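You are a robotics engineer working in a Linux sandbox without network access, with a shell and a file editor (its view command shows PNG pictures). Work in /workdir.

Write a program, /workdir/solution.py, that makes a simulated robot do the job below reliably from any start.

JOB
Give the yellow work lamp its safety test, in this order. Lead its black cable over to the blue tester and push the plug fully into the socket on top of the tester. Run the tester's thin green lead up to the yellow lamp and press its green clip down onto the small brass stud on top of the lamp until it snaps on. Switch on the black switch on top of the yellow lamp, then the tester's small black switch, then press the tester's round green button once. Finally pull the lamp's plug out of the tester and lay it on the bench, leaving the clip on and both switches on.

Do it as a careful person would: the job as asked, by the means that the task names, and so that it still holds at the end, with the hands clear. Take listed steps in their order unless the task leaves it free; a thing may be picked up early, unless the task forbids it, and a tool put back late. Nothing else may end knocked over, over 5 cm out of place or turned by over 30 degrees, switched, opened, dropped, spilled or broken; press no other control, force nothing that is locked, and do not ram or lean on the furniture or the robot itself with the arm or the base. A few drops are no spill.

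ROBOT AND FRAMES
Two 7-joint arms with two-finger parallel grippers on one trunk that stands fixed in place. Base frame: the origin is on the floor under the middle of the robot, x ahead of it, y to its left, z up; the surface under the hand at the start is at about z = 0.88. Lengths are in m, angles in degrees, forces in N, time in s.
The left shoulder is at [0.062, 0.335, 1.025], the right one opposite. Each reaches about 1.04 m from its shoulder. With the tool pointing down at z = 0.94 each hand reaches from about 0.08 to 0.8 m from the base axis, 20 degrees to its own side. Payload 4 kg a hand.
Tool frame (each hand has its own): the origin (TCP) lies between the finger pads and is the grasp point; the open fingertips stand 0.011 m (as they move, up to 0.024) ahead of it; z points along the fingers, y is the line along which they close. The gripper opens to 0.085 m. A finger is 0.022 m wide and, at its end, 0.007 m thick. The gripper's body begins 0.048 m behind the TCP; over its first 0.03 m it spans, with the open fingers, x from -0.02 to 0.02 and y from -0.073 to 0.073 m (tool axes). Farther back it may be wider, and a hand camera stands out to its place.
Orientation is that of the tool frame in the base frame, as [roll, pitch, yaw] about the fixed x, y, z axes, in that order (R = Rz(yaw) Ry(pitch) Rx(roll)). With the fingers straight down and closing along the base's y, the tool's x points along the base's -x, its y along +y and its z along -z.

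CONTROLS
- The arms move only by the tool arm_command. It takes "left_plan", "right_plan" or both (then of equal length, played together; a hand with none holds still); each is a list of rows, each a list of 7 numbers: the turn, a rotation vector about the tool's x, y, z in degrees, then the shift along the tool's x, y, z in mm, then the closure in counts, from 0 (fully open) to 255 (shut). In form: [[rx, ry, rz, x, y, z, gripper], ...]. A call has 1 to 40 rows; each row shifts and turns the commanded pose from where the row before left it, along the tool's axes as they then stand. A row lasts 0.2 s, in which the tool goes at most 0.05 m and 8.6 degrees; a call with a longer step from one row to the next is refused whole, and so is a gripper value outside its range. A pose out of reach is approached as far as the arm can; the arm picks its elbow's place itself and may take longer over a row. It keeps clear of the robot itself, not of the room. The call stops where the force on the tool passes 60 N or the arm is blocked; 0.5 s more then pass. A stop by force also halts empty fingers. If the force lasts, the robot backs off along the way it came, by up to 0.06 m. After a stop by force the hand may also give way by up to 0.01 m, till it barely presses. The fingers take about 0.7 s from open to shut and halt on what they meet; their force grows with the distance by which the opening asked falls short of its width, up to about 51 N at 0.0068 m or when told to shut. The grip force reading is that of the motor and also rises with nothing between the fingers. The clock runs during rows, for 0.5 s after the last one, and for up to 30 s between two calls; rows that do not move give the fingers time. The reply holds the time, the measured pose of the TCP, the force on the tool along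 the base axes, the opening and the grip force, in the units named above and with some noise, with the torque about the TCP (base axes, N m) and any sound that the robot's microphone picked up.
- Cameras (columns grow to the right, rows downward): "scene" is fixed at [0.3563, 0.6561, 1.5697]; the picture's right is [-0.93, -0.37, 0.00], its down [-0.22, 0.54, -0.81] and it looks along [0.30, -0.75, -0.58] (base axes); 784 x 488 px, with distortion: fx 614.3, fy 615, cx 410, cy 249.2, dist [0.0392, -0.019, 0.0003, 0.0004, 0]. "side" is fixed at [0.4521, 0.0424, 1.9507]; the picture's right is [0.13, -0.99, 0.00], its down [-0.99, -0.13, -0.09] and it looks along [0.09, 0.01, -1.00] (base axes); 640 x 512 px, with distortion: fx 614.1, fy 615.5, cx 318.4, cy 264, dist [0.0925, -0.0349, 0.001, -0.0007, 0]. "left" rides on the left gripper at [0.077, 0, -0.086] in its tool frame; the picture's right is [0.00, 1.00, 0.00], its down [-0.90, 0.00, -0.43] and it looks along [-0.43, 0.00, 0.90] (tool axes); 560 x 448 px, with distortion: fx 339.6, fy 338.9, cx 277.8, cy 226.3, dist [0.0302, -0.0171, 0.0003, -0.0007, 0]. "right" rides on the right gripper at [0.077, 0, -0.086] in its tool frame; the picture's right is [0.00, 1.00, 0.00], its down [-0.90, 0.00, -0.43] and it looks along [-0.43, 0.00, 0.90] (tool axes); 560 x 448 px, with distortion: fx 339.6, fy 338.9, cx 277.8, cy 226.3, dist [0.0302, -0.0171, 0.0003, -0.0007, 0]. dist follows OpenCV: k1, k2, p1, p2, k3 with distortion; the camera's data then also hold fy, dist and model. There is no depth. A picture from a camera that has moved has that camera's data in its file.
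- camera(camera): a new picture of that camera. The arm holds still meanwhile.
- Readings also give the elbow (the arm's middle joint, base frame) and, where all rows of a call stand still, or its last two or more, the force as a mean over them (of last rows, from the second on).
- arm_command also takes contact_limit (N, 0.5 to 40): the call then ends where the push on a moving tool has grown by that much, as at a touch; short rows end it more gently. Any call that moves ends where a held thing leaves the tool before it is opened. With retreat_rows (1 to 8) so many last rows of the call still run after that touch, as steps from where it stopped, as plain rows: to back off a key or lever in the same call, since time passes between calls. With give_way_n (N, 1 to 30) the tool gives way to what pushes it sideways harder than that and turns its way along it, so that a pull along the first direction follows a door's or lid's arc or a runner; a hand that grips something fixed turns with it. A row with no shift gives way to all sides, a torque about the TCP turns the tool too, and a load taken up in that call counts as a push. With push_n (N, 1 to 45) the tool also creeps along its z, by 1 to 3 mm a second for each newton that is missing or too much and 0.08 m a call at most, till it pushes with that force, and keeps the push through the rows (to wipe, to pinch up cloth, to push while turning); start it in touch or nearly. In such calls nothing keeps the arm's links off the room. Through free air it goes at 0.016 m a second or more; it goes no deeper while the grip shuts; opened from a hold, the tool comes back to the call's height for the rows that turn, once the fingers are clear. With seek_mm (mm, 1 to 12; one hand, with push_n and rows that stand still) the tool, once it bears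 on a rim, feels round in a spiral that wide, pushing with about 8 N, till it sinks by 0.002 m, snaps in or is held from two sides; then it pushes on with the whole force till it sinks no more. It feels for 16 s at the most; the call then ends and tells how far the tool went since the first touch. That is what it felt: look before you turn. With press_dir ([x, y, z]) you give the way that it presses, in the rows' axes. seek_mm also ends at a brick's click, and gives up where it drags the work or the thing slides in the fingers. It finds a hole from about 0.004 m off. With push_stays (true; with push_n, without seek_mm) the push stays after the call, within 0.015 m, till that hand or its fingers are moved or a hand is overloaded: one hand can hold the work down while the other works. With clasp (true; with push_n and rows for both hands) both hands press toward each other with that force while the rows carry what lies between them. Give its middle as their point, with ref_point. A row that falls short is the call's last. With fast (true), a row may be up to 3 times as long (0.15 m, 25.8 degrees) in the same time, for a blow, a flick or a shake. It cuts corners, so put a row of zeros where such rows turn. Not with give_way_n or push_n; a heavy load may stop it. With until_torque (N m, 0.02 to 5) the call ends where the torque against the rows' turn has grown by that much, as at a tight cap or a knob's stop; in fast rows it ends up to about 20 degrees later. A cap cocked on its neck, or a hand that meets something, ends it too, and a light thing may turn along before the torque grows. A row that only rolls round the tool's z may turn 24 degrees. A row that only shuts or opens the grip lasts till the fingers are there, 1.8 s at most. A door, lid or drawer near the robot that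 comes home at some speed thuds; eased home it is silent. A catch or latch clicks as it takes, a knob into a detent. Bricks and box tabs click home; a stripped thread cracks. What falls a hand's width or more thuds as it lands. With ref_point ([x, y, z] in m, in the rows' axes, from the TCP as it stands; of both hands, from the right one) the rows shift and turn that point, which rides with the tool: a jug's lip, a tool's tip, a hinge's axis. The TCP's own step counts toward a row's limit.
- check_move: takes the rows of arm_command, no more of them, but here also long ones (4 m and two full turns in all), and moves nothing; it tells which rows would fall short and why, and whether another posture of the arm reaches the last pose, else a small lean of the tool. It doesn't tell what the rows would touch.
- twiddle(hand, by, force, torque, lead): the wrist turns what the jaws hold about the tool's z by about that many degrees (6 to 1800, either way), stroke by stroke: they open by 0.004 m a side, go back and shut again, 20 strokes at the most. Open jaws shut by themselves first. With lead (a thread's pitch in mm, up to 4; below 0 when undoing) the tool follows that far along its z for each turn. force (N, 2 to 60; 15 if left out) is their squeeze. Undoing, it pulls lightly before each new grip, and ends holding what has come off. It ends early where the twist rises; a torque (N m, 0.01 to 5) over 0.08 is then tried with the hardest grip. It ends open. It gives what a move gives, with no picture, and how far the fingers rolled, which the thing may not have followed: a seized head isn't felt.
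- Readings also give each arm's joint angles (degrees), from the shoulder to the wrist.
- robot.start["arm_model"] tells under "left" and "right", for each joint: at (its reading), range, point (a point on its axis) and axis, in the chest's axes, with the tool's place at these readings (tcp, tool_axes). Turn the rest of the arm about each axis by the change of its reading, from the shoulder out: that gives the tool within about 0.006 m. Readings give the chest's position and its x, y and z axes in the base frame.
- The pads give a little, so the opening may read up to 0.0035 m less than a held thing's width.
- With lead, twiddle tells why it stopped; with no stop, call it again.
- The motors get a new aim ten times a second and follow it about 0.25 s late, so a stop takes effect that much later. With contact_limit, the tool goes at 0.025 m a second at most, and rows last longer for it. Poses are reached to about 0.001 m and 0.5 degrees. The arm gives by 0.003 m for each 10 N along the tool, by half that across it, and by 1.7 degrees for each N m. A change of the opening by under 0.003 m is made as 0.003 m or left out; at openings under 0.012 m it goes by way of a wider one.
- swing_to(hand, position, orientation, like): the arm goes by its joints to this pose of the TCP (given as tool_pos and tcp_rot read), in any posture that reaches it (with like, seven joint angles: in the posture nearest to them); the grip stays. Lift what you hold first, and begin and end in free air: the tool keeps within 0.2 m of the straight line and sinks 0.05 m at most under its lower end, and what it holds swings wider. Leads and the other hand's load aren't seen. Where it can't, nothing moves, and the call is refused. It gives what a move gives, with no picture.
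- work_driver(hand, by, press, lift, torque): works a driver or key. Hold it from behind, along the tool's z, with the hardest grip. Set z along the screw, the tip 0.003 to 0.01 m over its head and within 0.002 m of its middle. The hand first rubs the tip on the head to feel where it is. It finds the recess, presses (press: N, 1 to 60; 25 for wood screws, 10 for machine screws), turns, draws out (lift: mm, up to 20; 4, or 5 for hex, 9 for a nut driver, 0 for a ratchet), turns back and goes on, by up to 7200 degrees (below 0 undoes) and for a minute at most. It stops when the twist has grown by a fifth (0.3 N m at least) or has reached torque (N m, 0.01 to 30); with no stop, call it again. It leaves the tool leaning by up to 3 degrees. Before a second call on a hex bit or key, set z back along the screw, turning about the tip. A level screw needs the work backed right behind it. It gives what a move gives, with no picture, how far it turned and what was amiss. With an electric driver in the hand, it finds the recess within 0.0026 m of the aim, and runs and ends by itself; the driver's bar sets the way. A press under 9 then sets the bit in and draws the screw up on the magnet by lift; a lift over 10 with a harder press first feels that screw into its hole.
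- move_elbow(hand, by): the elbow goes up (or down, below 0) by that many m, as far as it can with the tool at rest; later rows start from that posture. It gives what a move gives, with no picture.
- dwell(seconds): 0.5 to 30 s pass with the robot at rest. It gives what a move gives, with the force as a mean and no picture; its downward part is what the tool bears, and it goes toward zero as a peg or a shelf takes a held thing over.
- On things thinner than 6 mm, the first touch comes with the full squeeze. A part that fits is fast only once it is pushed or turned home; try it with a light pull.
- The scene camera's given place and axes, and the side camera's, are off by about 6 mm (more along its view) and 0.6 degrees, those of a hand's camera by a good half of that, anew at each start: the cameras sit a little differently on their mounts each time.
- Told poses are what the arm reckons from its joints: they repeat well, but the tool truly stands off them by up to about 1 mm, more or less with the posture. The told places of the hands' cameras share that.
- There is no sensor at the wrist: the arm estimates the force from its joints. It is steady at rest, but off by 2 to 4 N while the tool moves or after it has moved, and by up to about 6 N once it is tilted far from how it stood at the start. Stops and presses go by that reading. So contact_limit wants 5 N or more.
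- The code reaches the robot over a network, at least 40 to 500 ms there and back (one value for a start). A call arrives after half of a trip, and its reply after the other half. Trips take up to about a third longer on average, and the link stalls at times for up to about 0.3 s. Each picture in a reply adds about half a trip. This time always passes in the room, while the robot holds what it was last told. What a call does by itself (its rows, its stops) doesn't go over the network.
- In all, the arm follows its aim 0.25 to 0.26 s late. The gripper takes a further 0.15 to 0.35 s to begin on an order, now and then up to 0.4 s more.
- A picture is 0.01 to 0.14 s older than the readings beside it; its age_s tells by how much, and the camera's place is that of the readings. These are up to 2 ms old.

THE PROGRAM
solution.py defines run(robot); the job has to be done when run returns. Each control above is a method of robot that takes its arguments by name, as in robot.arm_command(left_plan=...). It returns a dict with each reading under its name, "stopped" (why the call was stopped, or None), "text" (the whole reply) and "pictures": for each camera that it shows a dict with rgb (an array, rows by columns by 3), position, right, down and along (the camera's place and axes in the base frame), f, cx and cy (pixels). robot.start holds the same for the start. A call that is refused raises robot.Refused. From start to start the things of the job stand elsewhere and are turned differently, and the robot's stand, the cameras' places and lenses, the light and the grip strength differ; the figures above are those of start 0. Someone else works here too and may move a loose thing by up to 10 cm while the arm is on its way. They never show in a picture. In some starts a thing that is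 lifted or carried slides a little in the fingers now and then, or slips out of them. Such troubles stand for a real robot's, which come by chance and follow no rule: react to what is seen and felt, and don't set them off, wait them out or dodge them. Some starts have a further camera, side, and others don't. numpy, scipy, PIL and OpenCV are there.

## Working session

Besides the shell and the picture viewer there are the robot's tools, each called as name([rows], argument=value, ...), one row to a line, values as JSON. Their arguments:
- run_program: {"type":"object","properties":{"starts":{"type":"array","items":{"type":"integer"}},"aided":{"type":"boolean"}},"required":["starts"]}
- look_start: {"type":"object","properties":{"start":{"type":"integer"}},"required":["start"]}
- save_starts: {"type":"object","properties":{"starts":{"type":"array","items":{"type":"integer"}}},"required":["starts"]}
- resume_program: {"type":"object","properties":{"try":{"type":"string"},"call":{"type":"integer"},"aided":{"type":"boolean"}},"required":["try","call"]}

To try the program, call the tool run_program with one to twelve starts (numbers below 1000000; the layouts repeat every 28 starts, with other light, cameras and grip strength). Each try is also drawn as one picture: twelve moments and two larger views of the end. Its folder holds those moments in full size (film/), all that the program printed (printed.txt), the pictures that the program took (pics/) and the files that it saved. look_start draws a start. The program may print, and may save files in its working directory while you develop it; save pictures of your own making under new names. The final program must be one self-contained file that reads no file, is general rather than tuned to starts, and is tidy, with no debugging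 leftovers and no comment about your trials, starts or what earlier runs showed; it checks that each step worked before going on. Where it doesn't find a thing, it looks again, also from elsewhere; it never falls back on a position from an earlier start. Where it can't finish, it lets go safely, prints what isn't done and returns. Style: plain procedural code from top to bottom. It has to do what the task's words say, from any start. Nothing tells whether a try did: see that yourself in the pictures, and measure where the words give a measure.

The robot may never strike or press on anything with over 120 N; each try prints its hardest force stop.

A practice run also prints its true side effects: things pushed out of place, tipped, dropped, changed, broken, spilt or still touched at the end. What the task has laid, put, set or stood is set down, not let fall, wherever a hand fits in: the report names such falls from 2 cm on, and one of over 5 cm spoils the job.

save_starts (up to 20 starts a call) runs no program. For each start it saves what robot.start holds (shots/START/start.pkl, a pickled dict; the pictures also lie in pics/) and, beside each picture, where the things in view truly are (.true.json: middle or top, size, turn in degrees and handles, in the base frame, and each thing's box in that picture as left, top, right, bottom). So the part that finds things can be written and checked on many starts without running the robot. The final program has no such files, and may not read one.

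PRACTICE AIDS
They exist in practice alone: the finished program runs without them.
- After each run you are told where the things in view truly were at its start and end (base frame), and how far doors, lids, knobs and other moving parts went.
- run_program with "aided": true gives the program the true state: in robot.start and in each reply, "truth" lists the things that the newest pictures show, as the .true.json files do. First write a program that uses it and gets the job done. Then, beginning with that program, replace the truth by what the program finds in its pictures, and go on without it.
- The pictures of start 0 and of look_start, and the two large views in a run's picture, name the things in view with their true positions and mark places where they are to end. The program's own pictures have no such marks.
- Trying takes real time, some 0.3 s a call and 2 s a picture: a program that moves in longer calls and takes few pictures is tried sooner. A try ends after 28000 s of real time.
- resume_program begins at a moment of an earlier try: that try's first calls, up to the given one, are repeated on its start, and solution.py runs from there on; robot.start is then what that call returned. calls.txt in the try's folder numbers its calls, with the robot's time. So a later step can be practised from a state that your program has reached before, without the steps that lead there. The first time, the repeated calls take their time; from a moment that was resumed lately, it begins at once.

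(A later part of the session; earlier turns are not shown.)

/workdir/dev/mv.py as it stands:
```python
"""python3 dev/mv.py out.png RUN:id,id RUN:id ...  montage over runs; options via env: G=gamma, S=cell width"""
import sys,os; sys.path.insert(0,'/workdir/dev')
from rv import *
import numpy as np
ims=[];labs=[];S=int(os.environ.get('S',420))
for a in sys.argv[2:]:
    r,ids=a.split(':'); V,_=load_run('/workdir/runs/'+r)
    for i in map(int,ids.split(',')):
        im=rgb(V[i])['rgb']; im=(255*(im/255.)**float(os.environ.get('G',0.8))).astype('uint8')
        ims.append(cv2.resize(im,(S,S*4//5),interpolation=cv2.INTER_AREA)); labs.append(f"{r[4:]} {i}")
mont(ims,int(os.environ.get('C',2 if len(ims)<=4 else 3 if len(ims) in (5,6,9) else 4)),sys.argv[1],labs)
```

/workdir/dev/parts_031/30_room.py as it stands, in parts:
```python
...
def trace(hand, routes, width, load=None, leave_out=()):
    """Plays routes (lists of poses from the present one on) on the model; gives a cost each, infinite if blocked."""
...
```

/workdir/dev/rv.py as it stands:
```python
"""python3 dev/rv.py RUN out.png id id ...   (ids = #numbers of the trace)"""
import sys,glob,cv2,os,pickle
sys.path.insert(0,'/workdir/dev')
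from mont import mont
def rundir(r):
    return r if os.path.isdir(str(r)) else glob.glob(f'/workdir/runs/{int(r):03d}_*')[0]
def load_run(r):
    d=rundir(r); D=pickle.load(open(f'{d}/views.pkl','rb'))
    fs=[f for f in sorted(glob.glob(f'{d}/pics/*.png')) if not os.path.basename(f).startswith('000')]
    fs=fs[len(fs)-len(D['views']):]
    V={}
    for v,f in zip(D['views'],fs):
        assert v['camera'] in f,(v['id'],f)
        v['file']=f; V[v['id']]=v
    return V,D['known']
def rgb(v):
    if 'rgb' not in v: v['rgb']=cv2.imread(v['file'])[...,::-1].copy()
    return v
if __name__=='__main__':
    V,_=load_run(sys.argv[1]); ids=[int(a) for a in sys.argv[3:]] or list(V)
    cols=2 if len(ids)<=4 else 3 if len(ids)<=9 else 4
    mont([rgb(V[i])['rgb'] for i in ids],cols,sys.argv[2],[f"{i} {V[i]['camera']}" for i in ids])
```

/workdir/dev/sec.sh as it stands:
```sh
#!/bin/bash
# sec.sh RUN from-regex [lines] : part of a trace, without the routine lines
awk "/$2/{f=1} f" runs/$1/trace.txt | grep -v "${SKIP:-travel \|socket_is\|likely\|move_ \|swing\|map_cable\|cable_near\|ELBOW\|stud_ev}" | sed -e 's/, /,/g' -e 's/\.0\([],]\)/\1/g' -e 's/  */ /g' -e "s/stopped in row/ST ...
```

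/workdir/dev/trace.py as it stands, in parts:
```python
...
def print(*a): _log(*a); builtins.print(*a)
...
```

View /workdir/runs/032_start82/film.png

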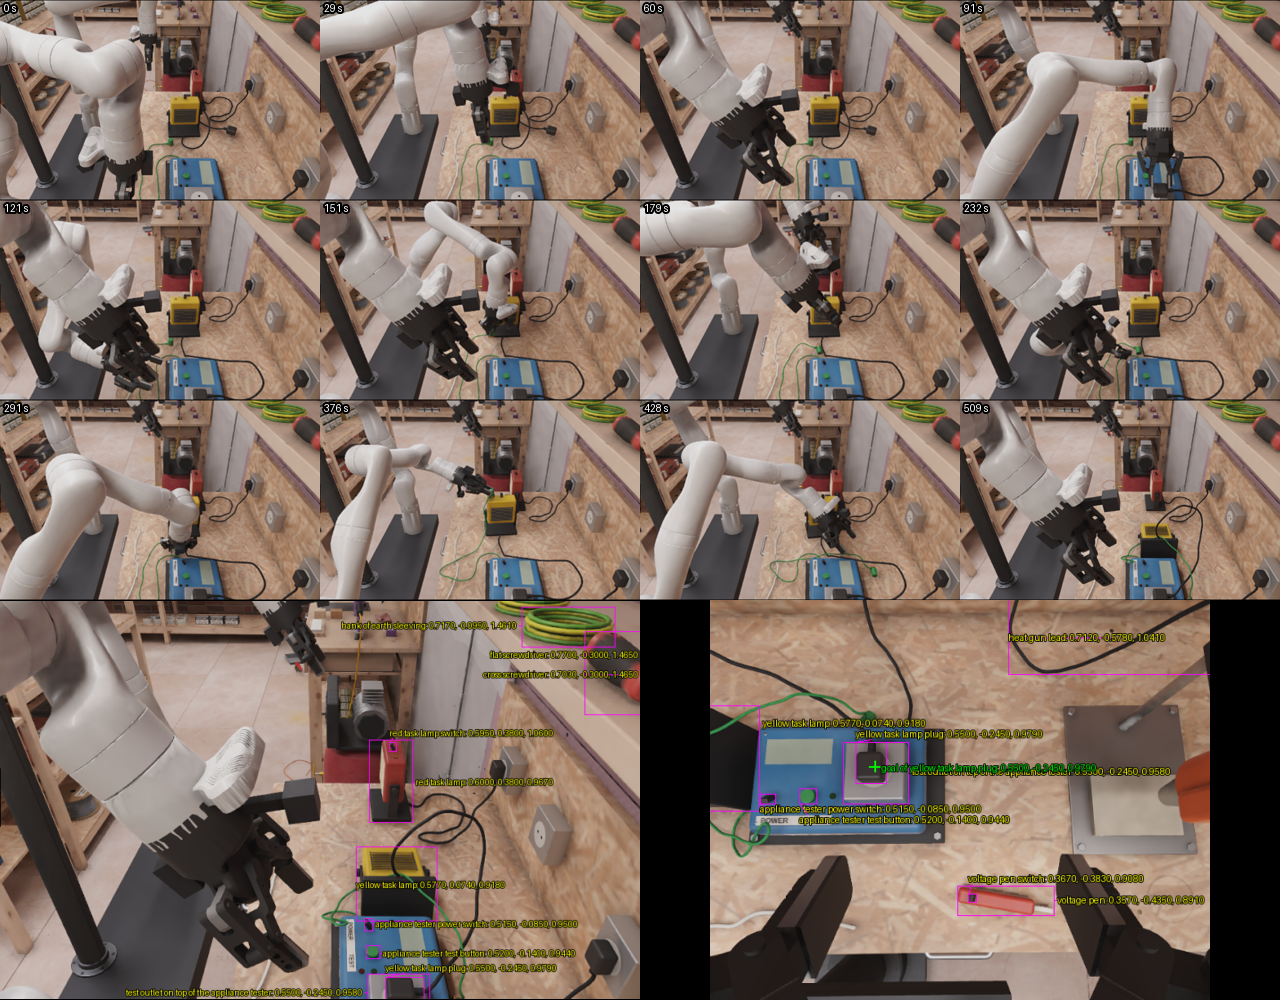

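```bash
cd /workdir; export SKIP="travel \|socket_is\|likely\|move_ \|swing\|map_cable\|cable_near\|ELBOW\|stud_ev\|pic right\|arm_c LR\|pose_in\|pic scene\|pic side"; W=210 dev/sec.sh 032_start82 "find_loose clip" 400 | sed -e 's/plug \[0.55,-0.245,0.979\] y90 t[01] //' -e 's/plug \[0.55,-0.245,0.979\] y90.0 t[01] //' -e 's/(\(\[\[.*\)\.\.18)//' | sed -n 25,215p
```

```text
 161.6 #64 arm_c L 1 [471.3,67.2,990.2] [-179.6,-6.2,-51] F [1.5,-2,0.6] w 0.045 
 163.5 #65 arm_c L 6 [468.5,70.9,1050.4] [-179.6,-6.2,-51] F [-0.3,-1.2,0] w 0.045 
 165.3 #66 arm_c L 4 [466.4,73.4,1109.8] [-179.6,-6.1,-51] F [2.6,-1.3,2.1] w 0.045 
 165.3 lay_down -> None cpu 3.2
 165.3 survey
 168.6 #67 arm_c L 10 [421.4,361.4,1269.9] [-179.8,-34.8,-0.1] F [1,-1,1.5] w 0.0849 
 172.4 #71 pic left lamp [0.529,0.165,0.967] y-178.0 t0 clip [0.505,0.031,0.891] y178.0 t94
 176.1 #74 pic left lamp [0.529,0.165,0.967] y-178.0 t0 clip [0.505,0.031,0.891] y178.0 t94
 178.5 #77 pic left lamp [0.529,0.165,0.967] y-178.0 t0 clip [0.505,0.031,0.891] y178.0 t94
 181.0 #80 pic left lamp [0.529,0.165,0.967] y-178.0 t0
 183.0 find_lamp (v68,v69,v71..10)
 183.0 fit (v71,v72,v74..8) [[535,170,880] [0,0,0]] (25,16,12..7) -> ([[528.5,165.8,879.9] [0,0,2.6]],0.869)
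 183.0 find_lamp -> True
 183.0 survey -> None cpu 1.1
 183.0 put_away -> None cpu 4.3
 183.0 find_loose clip
 188.7 #83 arm_c L 14 [465.6,33.6,1032.6] [-179.9,-19.7,0] F [1.5,1.2,1.3] w 0.0849 
 190.4 #85 pic left lamp [0.529,0.165,0.967] y-178.0 t0 clip [0.505,0.031,0.891] y178.0 t94
 193.9 #86 arm_c L 10 [432.5,-41.5,993.2] [-179.6,-49.7,44.9] F [1.1,-0.2,2.9] w 0.0849 
 193.9 #87 pic left lamp [0.529,0.165,0.967] y-178.0 t0 clip [0.505,0.031,0.891] y178.0 t94
 193.9 best_find clip (v85,v87) [0.508,0.033,0.896] -> ([[504,30.6,891] [-93.9,73.7,-175.9]],0.719) cpu 0.6
 197.3 #88 arm_c L 7 [387.4,31.6,1005.2] [-179.8,-49.7,-0.1] F [0.2,-2.5,1.1] w 0.0849 
 197.3 #89 pic left lamp [0.529,0.165,0.967] y-178.0 t0 clip [0.505,0.031,0.891] y178.0 t94
 197.3 find_loose -> True cpu 3.4
 197.3 take_hold clip (
 197.3 plan_carry clip ( -> ((left,[[-15.8,-4.6,8.9] [180,-80,16.2]],0.022),(right,[
 205.2 #90 arm_c L 15 [507.4,12.1,960.9] [179.6,11.2,-82.3] F [-0.8,-2.6,2] w 0.0 
 207.3 close_on left clip [[-15.8,-4.6,8.9] [180,-80,16.2]] 0.022
 207.3 #92 pic left lamp [0.529,0.165,0.967] y-178.0 t0 clip [0.505,0.031,0.891] y178.0 t94
 207.3 fit (v92) [[504,30.6,891] [-93.9,73.7,-175.9]] (14,8,5..5) -> ([[504.1,30.5,889.8] [-94.2,72.9,-176.1]],0.761)
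 207.3 spread_cable left clip [[505.7,21.4,906] [179.1,11.2,-82.3]] 0.022
 209.8 #93 arm_c L 8 {'contact_limit': 6} [506,17.5,927.1] [179,11.4,-82.3] F [-0.8,-1.9,2] w 0.0 
 211.3 #94 arm_c L 1 [506,17.7,927.9] [178.6,11.5,-82.5] F [0.6,-2.3,1.3] w 0.045 
 211.3 spread_cable -> None
 213.2 #95 arm_c L 6 {'contact_limit': 12} [505.4,22.3,905.1] [178.6,11.5,-82.5] F [0.3,-0.7,1.8] w 0.045 
 218.9 #96 arm_c L 1 [505.4,22.3,905.8] [178.7,11.4,-82.4] F [1.1,-0.5,4.2] w 0.0248 
 220.2 #97 arm_c L 1 [504.8,22.4,904.7] [178.7,11.4,-82.4] F [0.7,-1.8,2.2] w 0.045 
 222.1 #98 arm_c L 6 [507.2,13.5,964.3] [178.7,11.4,-82.4] F [2.8,-0.7,1.6] w 0.045 
 222.1 close_on -> False
 222.1 take_hold -> None cpu 3.7
 222.1 find_loose clip
 224.7 #99 arm_c L 7 [492.7,73.9,1026.8] [179.4,-19.6,-74.7] F [-0.4,0.3,2.4] w 0.0849 
 224.7 #100 pic left lamp [0.529,0.165,0.967] y-178.0 t0 clip [0.501,0.029,0.891] y173.0 t94
 230.0 #101 arm_c L 18 [428.4,-44.3,986.7] [-179.7,-49.7,44.7] F [1.3,-3,0.2] w 0.0849 
 231.7 #103 pic left lamp [0.529,0.165,0.967] y-178.0 t0 clip [0.501,0.029,0.891] y173.0 t94
 231.7 best_find clip (v100,v103) [0.504,0.031,0.89] -> ([[500.2,29,890.7] [-108.9,69.7,166.4]],0.742) cpu 0.7
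 235.3 #104 arm_c L 7 [383.1,29.9,1005.6] [179.9,-49.8,0.1] F [1.2,-1.6,0.6] w 0.0849 
 235.3 #105 pic left lamp [0.529,0.165,0.967] y-178.0 t0 clip [0.501,0.029,0.891] y173.0 t94
 235.3 find_loose -> True cpu 2.3
 235.3 take_hold clip (
 235.3 plan_carry clip ( -> ((left,[[-14.1,-4.9,6] [-19.3,90,0]],0.022),(right,[[-14
 243.4 #106 arm_c L 16 [501.1,15.9,959] [-179.6,-6.4,94.3] F [0.2,-2.4,3.8] w 0.0 
 243.4 close_on left clip [[-14.1,-4.9,6] [-19.3,90,0]] 0.022
 243.4 #107 pic left lamp [0.529,0.165,0.967] y-178.0 t0 clip [0.501,0.029,0.891] y173.0 t94
 243.4 fit (v107) [[500.2,29,890.7] [-108.9,69.7,166.4]] (14,8,5..5) -> ([[499.4,28.8,889.7] [-108.6,69.1,166.5]],0.586)
 243.4 spread_cable left clip [[500.1,21.1,903.8] [-179.4,-6.6,94]] 0.022
 246.0 #108 arm_c L 8 {'contact_limit': 6} [500,19.1,926] [-179.1,-6.5,94.1] F [0,-1,3.1] w 0.0 
 247.4 #109 arm_c L 1 [500.1,19,926.3] [-179.1,-6.4,94.1] F [0,-0.9,3.1] w 0.045 
 247.4 spread_cable -> None
 249.3 #110 arm_c L 6 {'contact_limit': 12} [499.2,21.8,903.2] [-179.1,-6.4,94.1] F [1.7,-0.8,2] w 0.0453 
 255.0 #111 arm_c L 1 [500.1,22.1,905] [-179.5,-6.3,94.3] F [3.9,0.7,4.1] w 0.0251 
 256.5 #112 arm_c L 1 [499.3,21.8,903.4] [-179,-6.4,93.7] F [1.5,-0.4,1.7] w 0.044 
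 258.4 #113 arm_c L 6 [500.3,16.8,963.2] [-179,-6.4,93.7] F [0.8,-1,0.2] w 0.044 
 258.4 close_on -> False
 258.4 take_hold -> None cpu 4.0
 258.4 find_loose clip
 261.6 #114 arm_c L 10 [468.8,-1.5,1027] [-179.8,-19.9,44.9] F [3,-1,0.8] w 0.0853 
 261.6 #115 pic left lamp [0.529,0.165,0.967] y-178.0 t0 clip [0.496,0.028,0.891] y169.0 t94
 264.5 #116 arm_c L 7 [424.1,-46.1,987.2] [179.9,-49.8,45] F [0.8,-0.6,0.4] w 0.0853 
 264.5 #117 pic left lamp [0.529,0.165,0.967] y-178.0 t0 clip [0.496,0.028,0.891] y169.0 t94
 264.5 best_find clip (v115,v117) [0.499,0.029,0.89] -> ([[495.6,27.9,890.5] [-98.9,72.4,172.2]],0.763) cpu 0.6
 268.0 #118 arm_c L 7 [378.9,28.6,1005.3] [180,-49.4,-0.1] F [1.1,-1.1,0.7] w 0.0853 
 268.0 #119 pic left lamp [0.529,0.165,0.967] y-178.0 t0 clip [0.496,0.028,0.891] y169.0 t94
 268.0 find_loose -> True cpu 2.3
 268.0 take_hold clip (
 268.0 plan_carry clip ( -> ((right,[[-18.4,-5.7,13] [180,70,-162.6]],0.022),(left,[
 276.1 #120 arm_c L 15 [421.3,360.5,1269.7] [-179.8,-34.8,0.1] F [1.7,-1.3,3] w 0.0853 
 285.4 #123 arm_c R 17 [496,-7.6,959.1] [-179.9,-22.8,90.7] F [-1.5,-0.3,0.2] w 0.0 
 287.1 close_on right clip [[-18.4,-5.7,13] [180,70,-162.6]] 0.022
 287.1 fit (v125) [[495.6,27.9,890.5] [-98.9,72.4,172.2]] (14,8,5..5) -> ([[495.9,26.3,888.6] [-98.4,72.4,173.1]],0.808)
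 287.1 spread_cable right clip [[496.1,12.4,907.3] [-179.9,-22.5,91.1]] 0.022
 289.8 #126 arm_c R 9 {'contact_limit': 6} [496.4,4.3,925.7] [-179.8,-22.5,91] F [-1,-0.9,0.9] w 0.0 
 291.2 #127 arm_c R 1 [496.5,4.3,925.9] [-179.8,-22.5,91] F [-1.1,-0.8,0.9] w 0.045 
 291.2 spread_cable -> None
 293.1 #128 arm_c R 6 {'contact_limit': 12} [496.2,11.7,907.9] [-179.9,-22.5,90.9] F [-3.2,-0.9,3.2] w 0.045 
 294.6 #129 arm_c R 1 [494.4,12.7,909.5] [-179.3,-22.5,91] F [-4.5,-1,4.8] w 0.022 
 294.6 close_on -> True
 294.6 take_hold -> right cpu 4.7
 296.4 #130 arm_c R 6 [496.6,0.4,959.1] [-179.6,-22.5,91] F [-2.5,-0.4,-2.1] w 0.022 
 296.4 snap_clip right
 296.4 best_goal right clip ( -> [[488.6,163.9,1070.9] [0,0,-30]]
 296.4 check_lamp right arr(2,4)
 299.0 #131 arm_c R 7 [529.2,102.8,1153.9] [-179.9,-29.9,89.7] F [-2.5,1.1,-1.5] w 0.022 
 299.0 fit (v132) [[528.5,165.8,879.9] [-0,-0,-177.4]] -> ([[528.5,164.2,879.8] [-0,-0,-177.4]],0.915)
 299.0 check_lamp -> v132
 299.0 best_goal right clip ( -> [[488.6,162.3,1070.8] [0,0,-30]]
 304.1 #133 arm_c R 19 [470.6,166.3,1102.8] [179.8,69.9,167.2] F [-2.7,0.7,-1.3] w 0.022 
 304.1 check_hold right clip (v134)
 304.1 fit (v134) [[470.6,166.3,1102.8] [179.8,69.9,167.2]] (10,6,3..4) -> ([[471.4,166.1,1102.6] [179.8,70.6,167.2]],0.379)
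 304.1 fit (v134) [[470.6,166.3,1102.8] [179.8,69.9,167.2]] -> ([[476.9,165,1102.2] [179.9,75.4,167.3]],0.706)
 304.1 check_hold -> None
 305.7 #135 arm_c R 3 [463.9,167.6,1092.7] [-179.8,64.4,167.4] F [-0.9,-0.4,-0.6] w 0.022 
 307.8 #136 arm_c R 12 {'contact_limit': 6} [464.8,167.8,1088.4] [179.8,64.5,167.1] F [-1.5,0.9,-0.2] w 0.022 ['STOP 7 (right hand): the force on the tool changed']
 309.8 #137 arm_c R 7 {'push_n': 18} [462.7,167.7,1086.8] [177.9,65.5,165.3] F [-5.9,-0.9,17.1] w 0.022 
 311.9 #138 arm_c R 7 {'push_n': 30} [461.3,167.8,1085.7] [176.9,66,164.2] F [-10.3,-1.7,28.9] w 0.022 
 313.6 #139 arm_c R 5 {'push_n': 2} [463.6,169,1085.6] [179.7,64.5,167.1] F [-5,-1,1.8] w 0.022 
 330.7 #140 arm_c R 7 {'push_n': 20,'seek_mm': 4} [460.8,170.9,1087.3] [-179.7,65.4,165.9] F [0.4,-1.4,6.4] w 0.022 ['the right tool went since the first touch: [-0.0029,0.002,']
 332.8 #141 arm_c R 7 {'push_n': 45} [459.9,170.5,1085.7] [176.4,67.6,162.2] F [-3.6,-1.1,43.5] w 0.022 
 334.8 #142 arm_c R 7 [460,170.6,1085.3] [175.9,68,161.8] F [-5.5,-2.4,49.3] w 0.022 
 336.5 #143 arm_c R 5 {'push_n': 2} [461.4,171.1,1086.8] [-179.2,65.6,166.6] F [-2.4,-2.3,4.7] w 0.022 
 338.2 #144 arm_c R 5 [460.1,173.4,1113.1] [-179,65.1,167.2] F [-1.6,0.1,-3.1] w 0.022 
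 338.2 best_goal right clip ( -> [[488.6,162.3,1070.8] [0,0,-30]]
 338.2 check_lamp right arr(2,4)
 339.6 #145 arm_c R 3 [460.1,173.3,1113] [-179,65.1,167.3] F [-1.5,0.2,-3.2] w 0.022 
 344.0 #146 arm_c R 17 [527.8,101.7,1154.5] [-179.9,-30,89.8] F [-2.2,-0.3,-0.3] w 0.022 
 344.0 fit (v147) [[528.5,164.2,879.8] [-0,-0,-177.4]] -> ([[519.6,169,879.7] [-0,-0,-173.8]],0.927)
 344.0 check_lamp -> v147 cpu 0.5
 344.0 best_goal right clip ( -> [[479.8,164.7,1070.7] [0,0,-30]]
 349.0 #148 arm_c R 18 [453.9,171.1,1104.2] [180,64.6,167.2] F [-1.2,0.7,-0.1] w 0.022 
 349.0 check_hold right clip (v149)
 349.0 fit (v149) [[453.9,171.1,1104.2] [180,64.6,167.2]] (10,6,3..4) -> ([[453.2,171.2,1105] [-179.9,63.1,167.3]],0.542)
 349.0 fit (v149) [[453.9,171.1,1104.2] [180,64.6,167.2]] -> ([[452.4,171.4,1106.1] [-179.7,59.6,167.4]],0.742)
 349.0 check_hold -> None
 350.6 #150 arm_c R 3 [455.9,170.6,1090.9] [179.1,69.6,166.4] F [-2.8,-0.4,-2.3] w 0.022 
 351.7 #151 arm_c R 2 [456.2,169.6,1090.6] [179.2,69.6,166.5] F [-3.2,0.5,-3.1] w 0.022 
 353.6 #152 arm_c R 12 {'contact_limit': 6} [456.3,169.6,1087.2] [178.3,69.8,165.6] F [-2.6,0.5,-1.4] w 0.022 ['STOP 6 (right hand): the force on the tool changed']
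 355.7 #153 arm_c R 7 {'push_n': 18} [458,169.7,1084.5] [176.5,70.7,163.8] F [-1.1,2.3,17.6] w 0.022 
 357.8 #154 arm_c R 7 {'push_n': 30} [457.6,169.5,1084.3] [174.8,71.3,162.1] F [-2.1,2.7,29.9] w 0.022 
 359.4 #155 arm_c R 5 {'push_n': 2} [458.5,170.1,1085.5] [178.4,69.9,165.7] F [0.1,1.8,2.7] w 0.022 
 376.3 #156 arm_c R 7 {'push_n': 20,'seek_mm': 4} [454.2,179.6,1085.1] [-177.4,70,165.1] F [1.3,-3.2,5.6] w 0.022 ['the right tool went since the first touch: [-0.0042,0.0095,']
 378.4 #157 arm_c R 7 {'push_n': 45} [453.8,179,1083.6] [177.6,72.2,160] F [-2.5,-5.1,44.1] w 0.0223 
 380.5 #158 arm_c R 7 [454.1,178.8,1081.6] [177,72.6,159.5] F [-3.1,-5,46.1] w 0.0223 
 382.2 #159 arm_c R 5 {'push_n': 2} [453.3,182.9,1082.1] [-177.3,69.7,165.6] F [-0.8,-2.1,2.6] w 0.0223 
 383.8 #160 arm_c R 5 [453,183.8,1108.6] [-177.5,69.7,165.5] F [-1.9,0.7,-5] w 0.0223 
 383.8 snap_clip -> False cpu 2.0
 383.8 put_away right clip (
 383.8 lay_down right clip (
 383.8 best_goal right clip (([[389.1,-134.7,892.2] [-98.4,72.4,173.1]],8.730),([[389.1,-134.7,892.2] [-98.4,72.4,-141.9]],9.576),([[389.1,-134.7,892.2] [-98.4,72.4,-96.9]],9.351)..112) -> [[699.1,-74.7,892.2] 
 386.6 #161 arm_c R 3 [453,183.8,1108.3] [-177.4,69.7,165.6] F [-2,0.7,-5.1] w 0.0223 
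 392.0 #162 arm_c R 22 [697.9,-88.9,935.5] [179.9,-23.2,90.8] F [-2,0.8,-1.4] w 0.0223 
 394.9 #163 arm_c R 11 {'contact_limit': 6} [697.6,-89.3,910.4] [179.9,-23.3,90.9] F [-1.2,-0.2,4.5] w 0.0223 
 396.2 #164 arm_c R 1 [697.7,-89.2,908.1] [-179.5,-23.2,90.6] F [-0.8,1.1,1.1] w 0.0443 
 398.1 #165 arm_c R 6 [698,-107,964.8] [-179.7,-23.3,90.6] F [-1,0.9,-0.2] w 0.0443 
 399.7 #166 arm_c R 4 [698.8,-117.9,1021.8] [-179.8,-23.3,90.4] F [-1.4,2.6,-1.1] w 0.0443 
 399.7 lay_down -> None cpu 2.1
 399.7 survey
 404.5 #167 arm_c R 18 [419.1,-360.2,1271] [179.9,-34.9,-0.1] F [-1.6,1.3,-0.1] w 0.0853 
 408.4 #171 pic left lamp [0.52,0.165,0.967] y-172.0 t0
 412.0 #174 pic left lamp [0.52,0.165,0.967] y-172.0 t0
 414.7 #177 pic left lamp [0.52,0.165,0.967] y-172.0 t0
 416.9 #180 pic left lamp [0.52,0.165,0.967] y-172.0 t0
 418.9 find_lamp (v168,v169,v171..10)
 418.9 fit (v171,v172,v174..8) [[525,170,880] [0,0,10]] (25,16,12..7) -> ([[519.7,166,879.9] [0,-0,8.6]],0.875)
 418.9 find_lamp -> True
 418.9 survey -> None cpu 1.0
 418.9 put_away -> None cpu 3.1
 418.9 find_loose clip
 423.6 #183 arm_c R 15 [652.8,-76.4,1024.1] [179.6,-19.6,-0.1] F [-0.5,-2.6,-1] w 0.0853 
 427.7 #186 arm_c R 7 [604.3,-23.2,984.5] [179.6,-49.8,-30.1] F [-2.4,-1.1,-1.4] w 0.0853 
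 428.9 best_find clip (v185,v188) [0.697,-0.076,0.887] -> ([[700.6,-78,889.9] [-95.7,41.4,177.1]],0.705) cpu 0.6
 435.2 #189 arm_c R 21 [669,-191.8,1005.1] [-179.9,-49.8,74.9] F [-0.7,1.8,1.4] w 0.0853 
 437.5 find_loose -> True cpu 2.1
 437.5 take_hold clip (
 437.5 plan_carry clip ( -> ((right,[[-10.9,-12.3,17.8] [180,-50,48.4]],0.022),(right,[[-1
 446.7 #192 arm_c R 24 [700.4,-137,943.6] [179.4,43.9,-89.6] F [-1.4,1.8,0.7] w 0.0443 
 446.7 close_on right clip [[-10.9,-12.3,17.8] [180,-50,48.4]] 0.022
 446.7 fit (v193) [[700.6,-78,889.9] [-95.7,41.4,177.1]] (14,8,5..5) -> ([[699.5,-77.5,890.7] [-95.2,41.5,178]],0.639)
 450.3 #194 arm_c R 13 {'contact_limit': 12} [698.6,-98.2,905.3] [179.5,43.7,-89.1] F [-0.6,1.6,2.2] w 0.0443 
 452.2 #195 arm_c R 1 [698.9,-98.1,905.8] [179.7,43.7,-88.8] F [-1.7,1.4,2.2] w 0.0211 
 452.2 close_on -> True
 452.2 take_hold -> right cpu 3.5
 454.1 #196 arm_c R 6 [699.6,-118.7,951.8] [179.8,43.7,-88.7] F [-2.7,1.3,-0.5] w 0.0211 
 454.1 snap_clip right
 454.1 best_goal right clip ( -> [[480.2,160,1070.9] [0,0,-50]]
 454.1 check_lamp right arr(2,4)
 459.6 #197 arm_c R 18 [467.2,103.7,1134.5] [176,-25.8,12.1] F [2.8,-9.6,-9.1] w 0.0211 ['STOP 18 (right hand): the arm was blocked; the com']
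 459.6 check_lamp -> None cpu 0.6
 459.6 snap_clip -> False cpu 0.6
 459.6 put_away right clip (
 459.6 lay_down right clip (
 459.6 best_goal right clip (([[389.1,-134.7,892.4] [-95.2,41.5,178]],8.767),([[389.1,-134.7,892.4] [-95.2,41.5,-137]],9.782),([[389.1,-134.7,892.4] [-95.2,41.5,-92]],9.334)..112) -> [[749.1,-74.7,892.3] [-95.2
 467.4 #198 arm_c R 25 [734.8,-48,930.4] [179.6,43.7,136.7] F [-4.3,1.9,-2.3] w 0.0211 
 468.7 #199 arm_c R 3 [734.6,-49,930.4] [179.6,43.7,136.7] F [-4.5,1.6,-2.6] w 0.0211 
 470.0 #200 arm_c R 3 [735.2,-61.6,927.2] [-179.8,44.1,136.4] F [-3.6,2.3,-3.8] w 0.0211 
 473.0 #201 arm_c R 11 {'contact_limit': 6} [735,-61.5,905.5] [179.9,44.2,135.9] F [-2.8,0.7,-3] w 0.0211 ['STOP 11 (right hand): the force on the tool change']
 474.3 #202 arm_c R 1 [734.9,-61.5,905.5] [179.9,44.2,136] F [-3.3,-0.7,-3.9] w 0.0437 
 476.1 #203 arm_c R 6 [712.4,-39.8,952.6] [179.8,44.1,135.9] F [-2.5,-0.3,-3.9] w 0.0437 
 478.0 #204 arm_c R 4 [697.2,-25.9,1004.4] [179.8,44.1,135.9] F [-4.5,-1.7,-3.9] w 0.0437 
 478.0 lay_down -> None cpu 2.6
 478.0 survey
 486.6 #206 arm_c R 21 [421.4,-361.6,1270.4] [-179.9,-35.1,0.2] F [-1.1,0.9,-1.4] w 0.0853 
```

```bash
cd /workdir; tail -32 runs/032_start82/trace.txt | cut -c1-190 | grep -E "pic|find_lamp|arm_c"; python3 dev/mv.py /tmp/a.png 032_start82:92,107,134,149,185,191,193,208,209
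```

```text
 488.6      #208 pic scene plug [0.55, -0.245, 0.979] y90.0 t1 lamp [0.577, 0.074, 0.918] y180.0 t99
 488.6      #209 pic side plug [0.55, -0.245, 0.979] y90.0 t1 lamp [0.577, 0.074, 0.918] y180.0 t99
 492.3      #210 arm_c LR 12  [450.1, 229.6, 1190.1] [-179.9, -15.2, 80.1] q [2, 18, -36, 64, 25, 108, -111] F [1.0, -2.8, 2.5] w 0.0853 
 492.3      #211 pic left plug [0.55, -0.245, 0.979] y90.0 t1 lamp [0.577, 0.074, 0.918] y180.0 t99 clip [0.66, -0.207, 0.895] y-116.0 t108
 492.3      #212 pic right plug [0.55, -0.245, 0.979] y90.0 t1 lamp [0.577, 0.074, 0.918] y180.0 t99 clip [0.66, -0.207, 0.895] y-116.0 t108
 495.9      #213 arm_c LR 12  [450.2, 199.5, 1210.7] [-179.8, -9.9, 0.0] q [-17, 13, -52, 68, 16, 96, -31] F [0.8, -2.5, 1.1] w 0.0853 
 495.9      #214 pic left plug [0.55, -0.245, 0.979] y90.0 t1 lamp [0.577, 0.074, 0.918] y180.0 t99 clip [0.66, -0.207, 0.895] y-116.0 t108
 495.9      #215 pic right plug [0.55, -0.245, 0.979] y90.0 t1 lamp [0.577, 0.074, 0.918] y180.0 t99 clip [0.66, -0.207, 0.895] y-116.0 t108
 498.4      #216 arm_c LR 6  [500.4, 190.6, 1249.9] [-179.6, -34.8, -30.2] q [-40, -2, -47, 80, -15, 68, 24] F [1.1, -1.9, 1.2] w 0.0853 
 498.4      #217 pic left plug [0.55, -0.245, 0.979] y90.0 t1 lamp [0.577, 0.074, 0.918] y180.0 t99 clip [0.66, -0.207, 0.895] y-116.0 t108
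 498.4      #218 pic right plug [0.55, -0.245, 0.979] y90.0 t1 lamp [0.577, 0.074, 0.918] y180.0 t99 clip [0.66, -0.207, 0.895] y-116.0 t108
 500.8      #219 arm_c LR 5  [449.8, 249.8, 1270.5] [-179.8, -51.9, -10.1] q [-44, -27, -26, 103, -39, 57, 34] F [0.8, -1.3, -0.2] w 0.0853 
 500.8      #220 pic left plug [0.55, -0.245, 0.979] y90.0 t1 lamp [0.577, 0.074, 0.918] y180.0 t99
 500.8      #221 pic right plug [0.55, -0.245, 0.979] y90.0 t1 lamp [0.577, 0.074, 0.918] y180.0 t99
 502.7      #222 arm_c LR 4  [420.4, 360.6, 1269.7] [180.0, -35.2, 0.0] q [-53, -18, -24, 88, -24, 77, 27] F [0.3, -0.4, 2.7] w 0.0853 
 502.7      find_lamp (v208,v209,v211..10)
 502.7      find_lamp -> False
```

View /tmp/a.png

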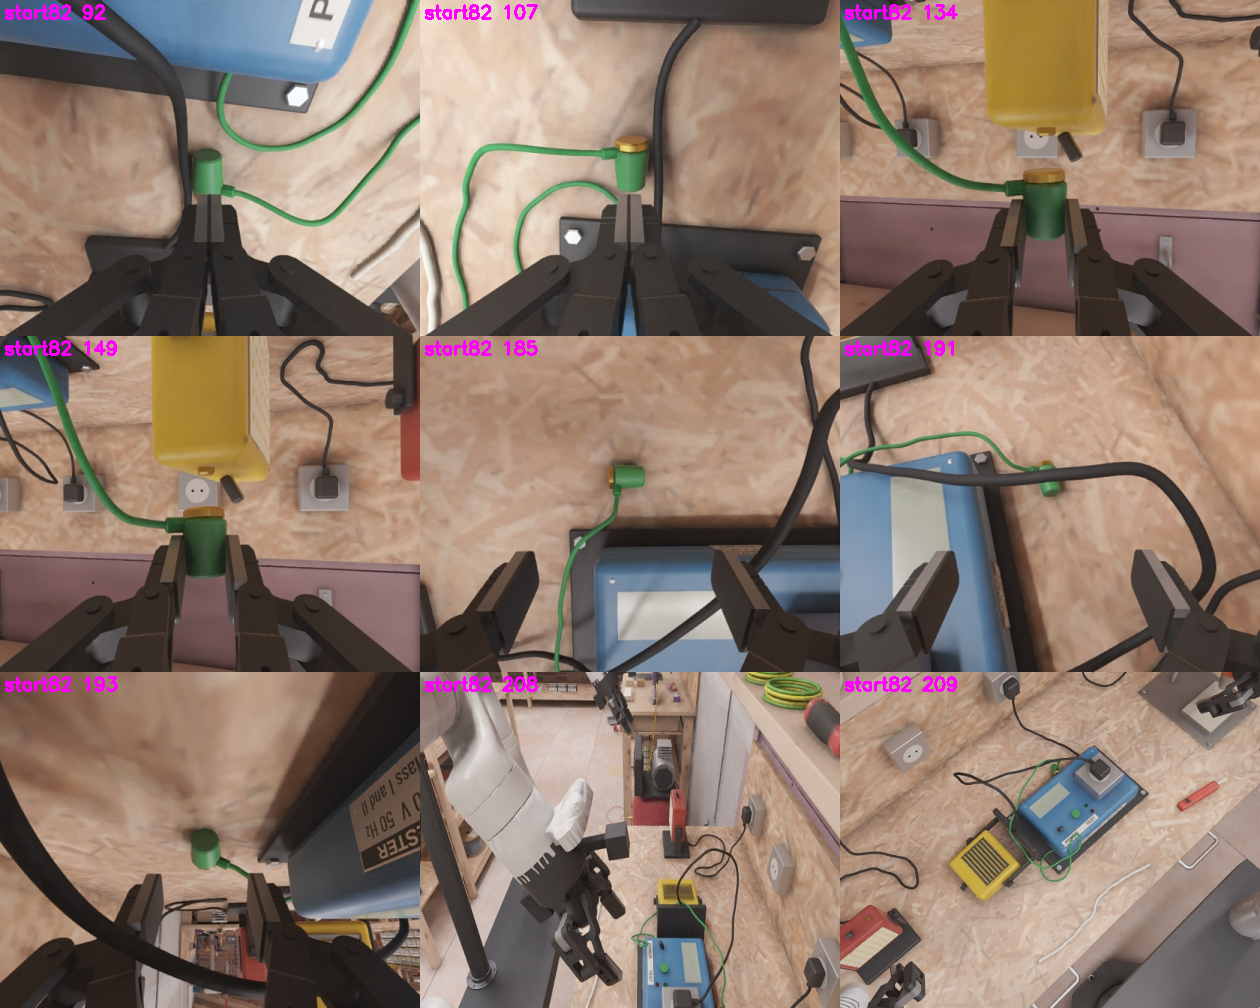

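```bash
cd /workdir; cat > dev/clipsum.py <<'EOF'
import sys,re
for d in sys.argv[1:]:
    T=open(d+'/trace.txt').read().split('\n'); on=False; out=[]
    for i,l in enumerate(T):
        if 'find_loose clip' in l: on=True
        if 'switch_on lamp' in l: on=False
        if not on: continue
        m=re.search(r'close_on (\w+) clip (\[\[.*?\]\]) ([\d.]+)',l)
        if m: out.append(f"\n   {l.split()[0]} grip {m[1][0]} {m[2].split('] ')[1][:-1]} {m[3]}")
        if 'close_on ->' in l:
            w=[x for x in T[i-4:i] if ' arm_c ' in x and ' 1  [' in x]; out.append('w'+'/'.join(re.search(r' w ([\d.]+)',x)[1] for x in w)+' '+l.split('-> ')[1].split()[0])
        if 'take_hold -> None' in l and '-> ()' in T[i-1]: out.append('NOPLAN')
        m=re.search(r"'push_n': (\d+)(.*?)\}",l)
        if m and m[1]!='2': out.append(('s' if 'seek' in m[2] else '')+m[1]+('*' if 'snap' in l else ''))
        if 'held thing' in l: out.append('SLIP')
        if 'blocked' in l: out.append('BLOCKED')
        if 'snap_clip ->' in l: out.append('snap:'+l.split('-> ')[1].split()[0])
        if 'check_hold' in l and '->' not in l: out.append('('+' '.join(re.search(r',([\d.]+)\)',x[x.rindex(']]'):])[1] for x in T[i+1:i+3] if ' fit ' in x)+')')
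        m=re.search(r'best_find clip .*-> \((\[\[.*?\]\]),([\d.]+)',l)
        if m: out.append(f"\n  found {m[1]} {m[2]}")
    print(d,' '.join(out))
EOF
python3 dev/clipsum.py runs/032_start{77,78,79,80,81,83,84,85,86,88,98} | cut -c1-150; grep -E "#(134|149) pic" runs/032_start82/trace.txt
```

```text
runs/032_start77 
  found [[469.7, 120.2, 896.3] [1.1, -0.6, -90.2]] 0.893 
   159.3 grip l [180.0, -10.0, 20.0] 0.022 w0.0224 True 
  found [[509.7, 219.6, 896.7] [1.4, -0.2, -44.4]] 0.765 
   225.8 grip l [180.0, -20.0, 60.0] 0.022 w0.0444/0.0224 True (0.697 0.710) 18 30* snap:True
runs/032_start78 
  found [[519.0, 119.5, 896.5] [-0.2, -0.5, -90.8]] 0.882 
   146.5 grip l [180.0, -40.0, 20.0] 0.022 w0.0221 True 
  found [[688.3, 133.6, 889.7] [-101.0, 77.7, -150.5]] 0.802 
   201.2 grip l [0.0, -60.0, -167.9] 0.022 w0.0224 True snap:False 
  found [[638.5, 99.6, 889.3] [-103.1, 64.4, 161.9]] 0.780 
   255.2 grip l [180.0, 70.0, -155.0] 0.022 w0.0449/0.0221 True (0.586 0.780) 18 30 s20 45 BLOCKED (0.729 0.750) 18 30 s20 45 BLOCKED snap:False 
  found [[801.2, -25.0, 889.5] [-92.8, 73.5, 37.4]] 0.713 
   422.1 grip l [180.0, -50.0, 16.5] 0.022 w0.0218 True (0.600 0.606) 18 30* BLOCKED snap:True
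runs/032_start79 
  found [[518.9, 120.4, 897.3] [0.2, 0.9, -89.0]] 0.882 
   142.6 grip l [180.0, -10.0, -20.0] 0.022 w0.0224 True 
  found [[564.6, 131.6, 897.1] [0.0, 0.9, -82.0]] 0.888 
   207.7 grip l [180.0, -10.0, -20.0] 0.022 w0.0224 True (0.924 0.925) 18* snap:True
runs/032_start80 
  found [[519.3, 120.7, 896.8] [0.6, 0.3, -90.2]] 0.885 
   144.0 grip l [180.0, -20.0, 40.0] 0.022 w0.0218 True 
  found [[611.5, 177.9, 891.1] [-95.1, 53.9, -105.3]] 0.749 
   221.0 grip r [0.0, -60.0, -144.0] 0.022 w0.0452 False 
  found [[619.3, 181.0, 891.4] [-63.6, 84.7, -76.0]] 0.769 NOPLAN 
  found [[619.3, 181.1, 890.8] [-69.5, 85.2, -82.1]] 0.785 NOPLAN 
  found [[619.5, 181.0, 890.4] [-54.7, 82.8, -68.0]] 0.785 NOPLAN
runs/032_start81 
  found [[570.6, 70.0, 895.3] [0.1, -0.5, -91.1]] 0.873 
   127.8 grip l [180.0, 10.0, 80.0] 0.022 w0.0224 True SLIP 
  found [[599.6, 27.1, 889.9] [-99.6, 72.3, 179.4]] 0.737 
   180.5 grip l [-162.5, -90.0, 0.0] 0.022 w0.0445/0.0224 True 
  found [[594.1, 82.6, 896.8] [0.6, -0.3, -92.4]] 0.903 
   244.4 grip l [180.0, -10.0, 140.0] 0.022 w0.0224 True (0.595 0.670) 18* snap:True
runs/032_start83 
  found [[520.3, 119.9, 898.0] [-0.9, 0.6, -89.6]] 0.891 
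   146.5 grip l [180.0, 10.0, 0.0] 0.022 w0.0441/0.0224 True 
  found [[549.1, 117.5, 898.3] [-0.1, 0.3, -90.6]] 0.880 
   223.1 grip l [180.0, 10.0, 0.0] 0.022 w0.0444/0.0224 True (0.690 0.717) 18 30* snap:True
runs/032_start84 
  found [[520.1, 119.9, 899.1] [0.4, -0.0, -90.9]] 0.870 
   137.2 grip l [180.0, -10.0, 20.0] 0.022 w0.0221 True 
  found [[577.6, 107.3, 891.1] [-103.5, 74.5, -169.8]] 0.781 
   221.3 grip r [-180.0, 60.0, -164.9] 0.022 w0.0224 True snap:False 
  found [[798.5, -22.3, 887.9] [-105.4, 60.4, 144.9]] 0.843 
   301.6 grip r [180.0, -50.0, 28.7] 0.022 w0.0221 True (0.566 0.598) 18 30 BLOCKED s20 45 BLOCKED (0.413 0.636) 18 30* BLOCKED snap:True
runs/032_start85 
  found [[569.7, 119.9, 897.0] [0.4, 0.8, -90.2]] 0.769 
   143.5 grip l [-180.0, -30.0, 120.0] 0.022 w0.0444/0.0224 True 
  found [[580.4, 96.2, 897.1] [0.0, 0.1, -104.6]] 0.796 
   214.4 grip l [180.0, -30.0, 140.0] 0.022 w0.0448/0.022 True (0.803 0.855) 18* snap:True
runs/032_start86 
  found [[469.9, 120.0, 896.9] [0.0, 0.3, -90.0]] 0.899 
   129.0 grip l [180.0, -10.0, 20.0] 0.022 w0.0223 True 
  found [[595.9, 152.2, 890.5] [-116.6, 76.6, -152.4]] 0.827 
   186.6 grip l [180.0, -80.0, 12.0] 0.022 w0.0444/0.0223 True (0.708 0.885) 18 30* snap:True
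runs/032_start88 
  found [[469.5, 170.7, 897.1] [-0.1, -1.6, -90.8]] 0.865 
   156.4 grip l [180.0, -10.0, 100.0] 0.022 w0.0224 True 
  found [[347.5, 237.4, 890.7] [-1.7, -83.4, 40.1]] 0.770 
   231.9 grip r [-180.0, -40.0, 179.8] 0.022 w0.0224 True (0.624 0.820) 18* snap:True
runs/032_start98 
  found [[570.4, 70.8, 897.6] [0.2, -0.9, -90.6]] 0.855 
   120.5 grip l [180.0, -20.0, 60.0] 0.022 w0.0224 True 
  found [[616.5, 163.8, 895.6] [-2.3, -0.2, -75.2]] 0.854 
   191.3 grip l [-180.0, 30.0, -80.0] 0.022 w0.0443/0.0224 True (0.750 0.777) 18 30 s20* snap:True
 304.1    #134 pic right plug [0.55, -0.245, 0.979] y90.0 t1 lamp [0.529, 0.165, 0.967] y-178.0 t0 clip [0.49, 0.162, 1.088] y-31.0 t2
 349.0    #149 pic right plug [0.55, -0.245, 0.979] y90.0 t1 lamp [0.52, 0.17, 0.967] y-174.0 t0 clip [0.471, 0.167, 1.09] y-30.0 t8
```

```bash
cd /workdir; sed -n 212,231p runs/032_start80/trace.txt | cut -c1-220; python3 dev/mv.py /tmp/a.png 032_start80:92,94,103,110,113,116 2>&1 | tail -1; grep -n "pic" runs/032_start80/trace.txt | sed -n '/ 19[0-9]\./,$p' | head -9 | cut -c1-40
```

```text
 207.0  take_hold clip (([[640.1, 269.1, 1071.0] [0.0, 0.0, 90.0]],1.195),([[640.1, 269.1, 1071.0] [0.0, 0.0, 110.0]],1.672),([[640.1, 269.1, 1071.0] [0.0, 0.0, 130.0]],2.229)..18)
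 207.0    plan_carry clip (([[640.1, 269.1, 1071.0] [0.0, 0.0, 90.0]],1.195),([[640.1, 269.1, 1071.0] [0.0, 0.0, 110.0]],1.672),([[640.1, 269.1, 1071.0] [0.0, 0.0, 130.0]],2.229)..18) -> ((right,[[-15.6, -11.3, -5.1] [0.
 212.5    #97 arm_c L 10  [419.9, 360.9, 1270.2] [179.8, -35.0, 0.1] q [-28, -16, -10, 88, -13, 74, 17] F [2.6, 1.4, -1.0] w 0.085 
 212.5    travel left [[420.0, 360.0, 1270.0] [180.0, -35.0, 0.0]] -> True
 214.4    #98 swing L 0  [420.1, 360.4, 1269.5] [179.8, -34.9, 0.0] q [-7, -16, 2, 88, -5, 73, 9] F [2.0, 1.6, -0.5] w 0.085 
 221.0    #99 arm_c R 22  [583.3, 183.0, 960.8] [-180.0, -26.9, -11.0] q [49, 58, -18, 37, 41, 79, -74] F [-1.3, -2.2, -0.9] w 0.0 
 221.0    travel right [[583.0, 183.6, 959.6] [180.0, -27.0, -11.2]] -> True cpu 0.7
 221.0    close_on right clip [[-15.6, -11.3, -5.1] [0.0, -60.0, -144.0]] 0.022
 221.0      #100 pic right plug [0.6, -0.195, 0.979] y90.0 t0 lamp [0.664, 0.236, 0.967] y126.0 t0 clip [0.612, 0.178, 0.891] y-109.0 t94
 221.0      fit (v100) [[611.5, 177.9, 891.1] [-95.1, 53.9, -105.3]] (14,8,5..5) -> ([[612.8, 177.6, 891.3] [-95.7, 54.1, -105.5]],0.797)
 221.0      spread_cable right clip [[608.9, 178.3, 910.8] [-179.7, -26.7, -11.0]] 0.022
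 223.9        #101 arm_c R 9 {'contact_limit': 6} [601.5, 178.7, 929.2] [-179.6, -26.7, -11.2] q [48, 60, -18, 38, 41, 75, -75] F [-1.0, -3.0, 0.6] w 0.0 
 226.2        #102 arm_c R 1  [600.9, 180.2, 927.1] [-179.6, -26.7, -11.2] q [48, 60, -18, 38, 41, 75, -75] F [-1.5, -0.8, -0.7] w 0.0449 
 226.2      spread_cable -> None
 227.9      #103 arm_c R 5 {'contact_limit': 12} [606.6, 180.9, 914.6] [-179.1, -26.6, -11.1] q [47, 60, -18, 39, 41, 73, -75] F [-4.3, -1.6, 3.0] w 0.0452 
 229.1      #104 arm_c R 1  [606.6, 180.8, 914.6] [-179.1, -26.6, -11.1] q [47, 60, -18, 39, 41, 73, -75] F [-4.2, -1.7, 2.6] w 0.0452 
 230.4      #105 arm_c R 3  [606.6, 180.8, 914.6] [-179.1, -26.6, -11.1] q [47, 60, -18, 39, 41, 73, -75] F [-4.1, -1.7, 2.6] w 0.0452 
 232.4      #106 arm_c R 6  [589.1, 182.4, 965.9] [-179.6, -26.7, -11.2] q [49, 58, -20, 36, 42, 80, -74] F [-1.9, -1.0, -2.6] w 0.0449 
 232.4    close_on -> False
 232.4  take_hold -> None cpu 3.1
KeyError: 103
195: 196.5    #92 pic left plug [0.6, -0
199: 200.0    #94 pic left plug [0.6, -0
208: 207.0      #96 pic left plug [0.6, 
220: 221.0      #100 pic right plug [0.6
238: 242.2    #110 pic left plug [0.6, -
243: 247.1    #113 pic left plug [0.6, -
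253: 256.6      #116 pic left plug [0.6,
264: 262.4    #118 pic left plug [0.6, -
269: 268.1    #121 pic left plug [0.6, -
```

```bash
cd /workdir; python3 dev/mv.py /tmp/a.png 032_start80:92,94,100,110,113,116
```

```text
(no output)
```

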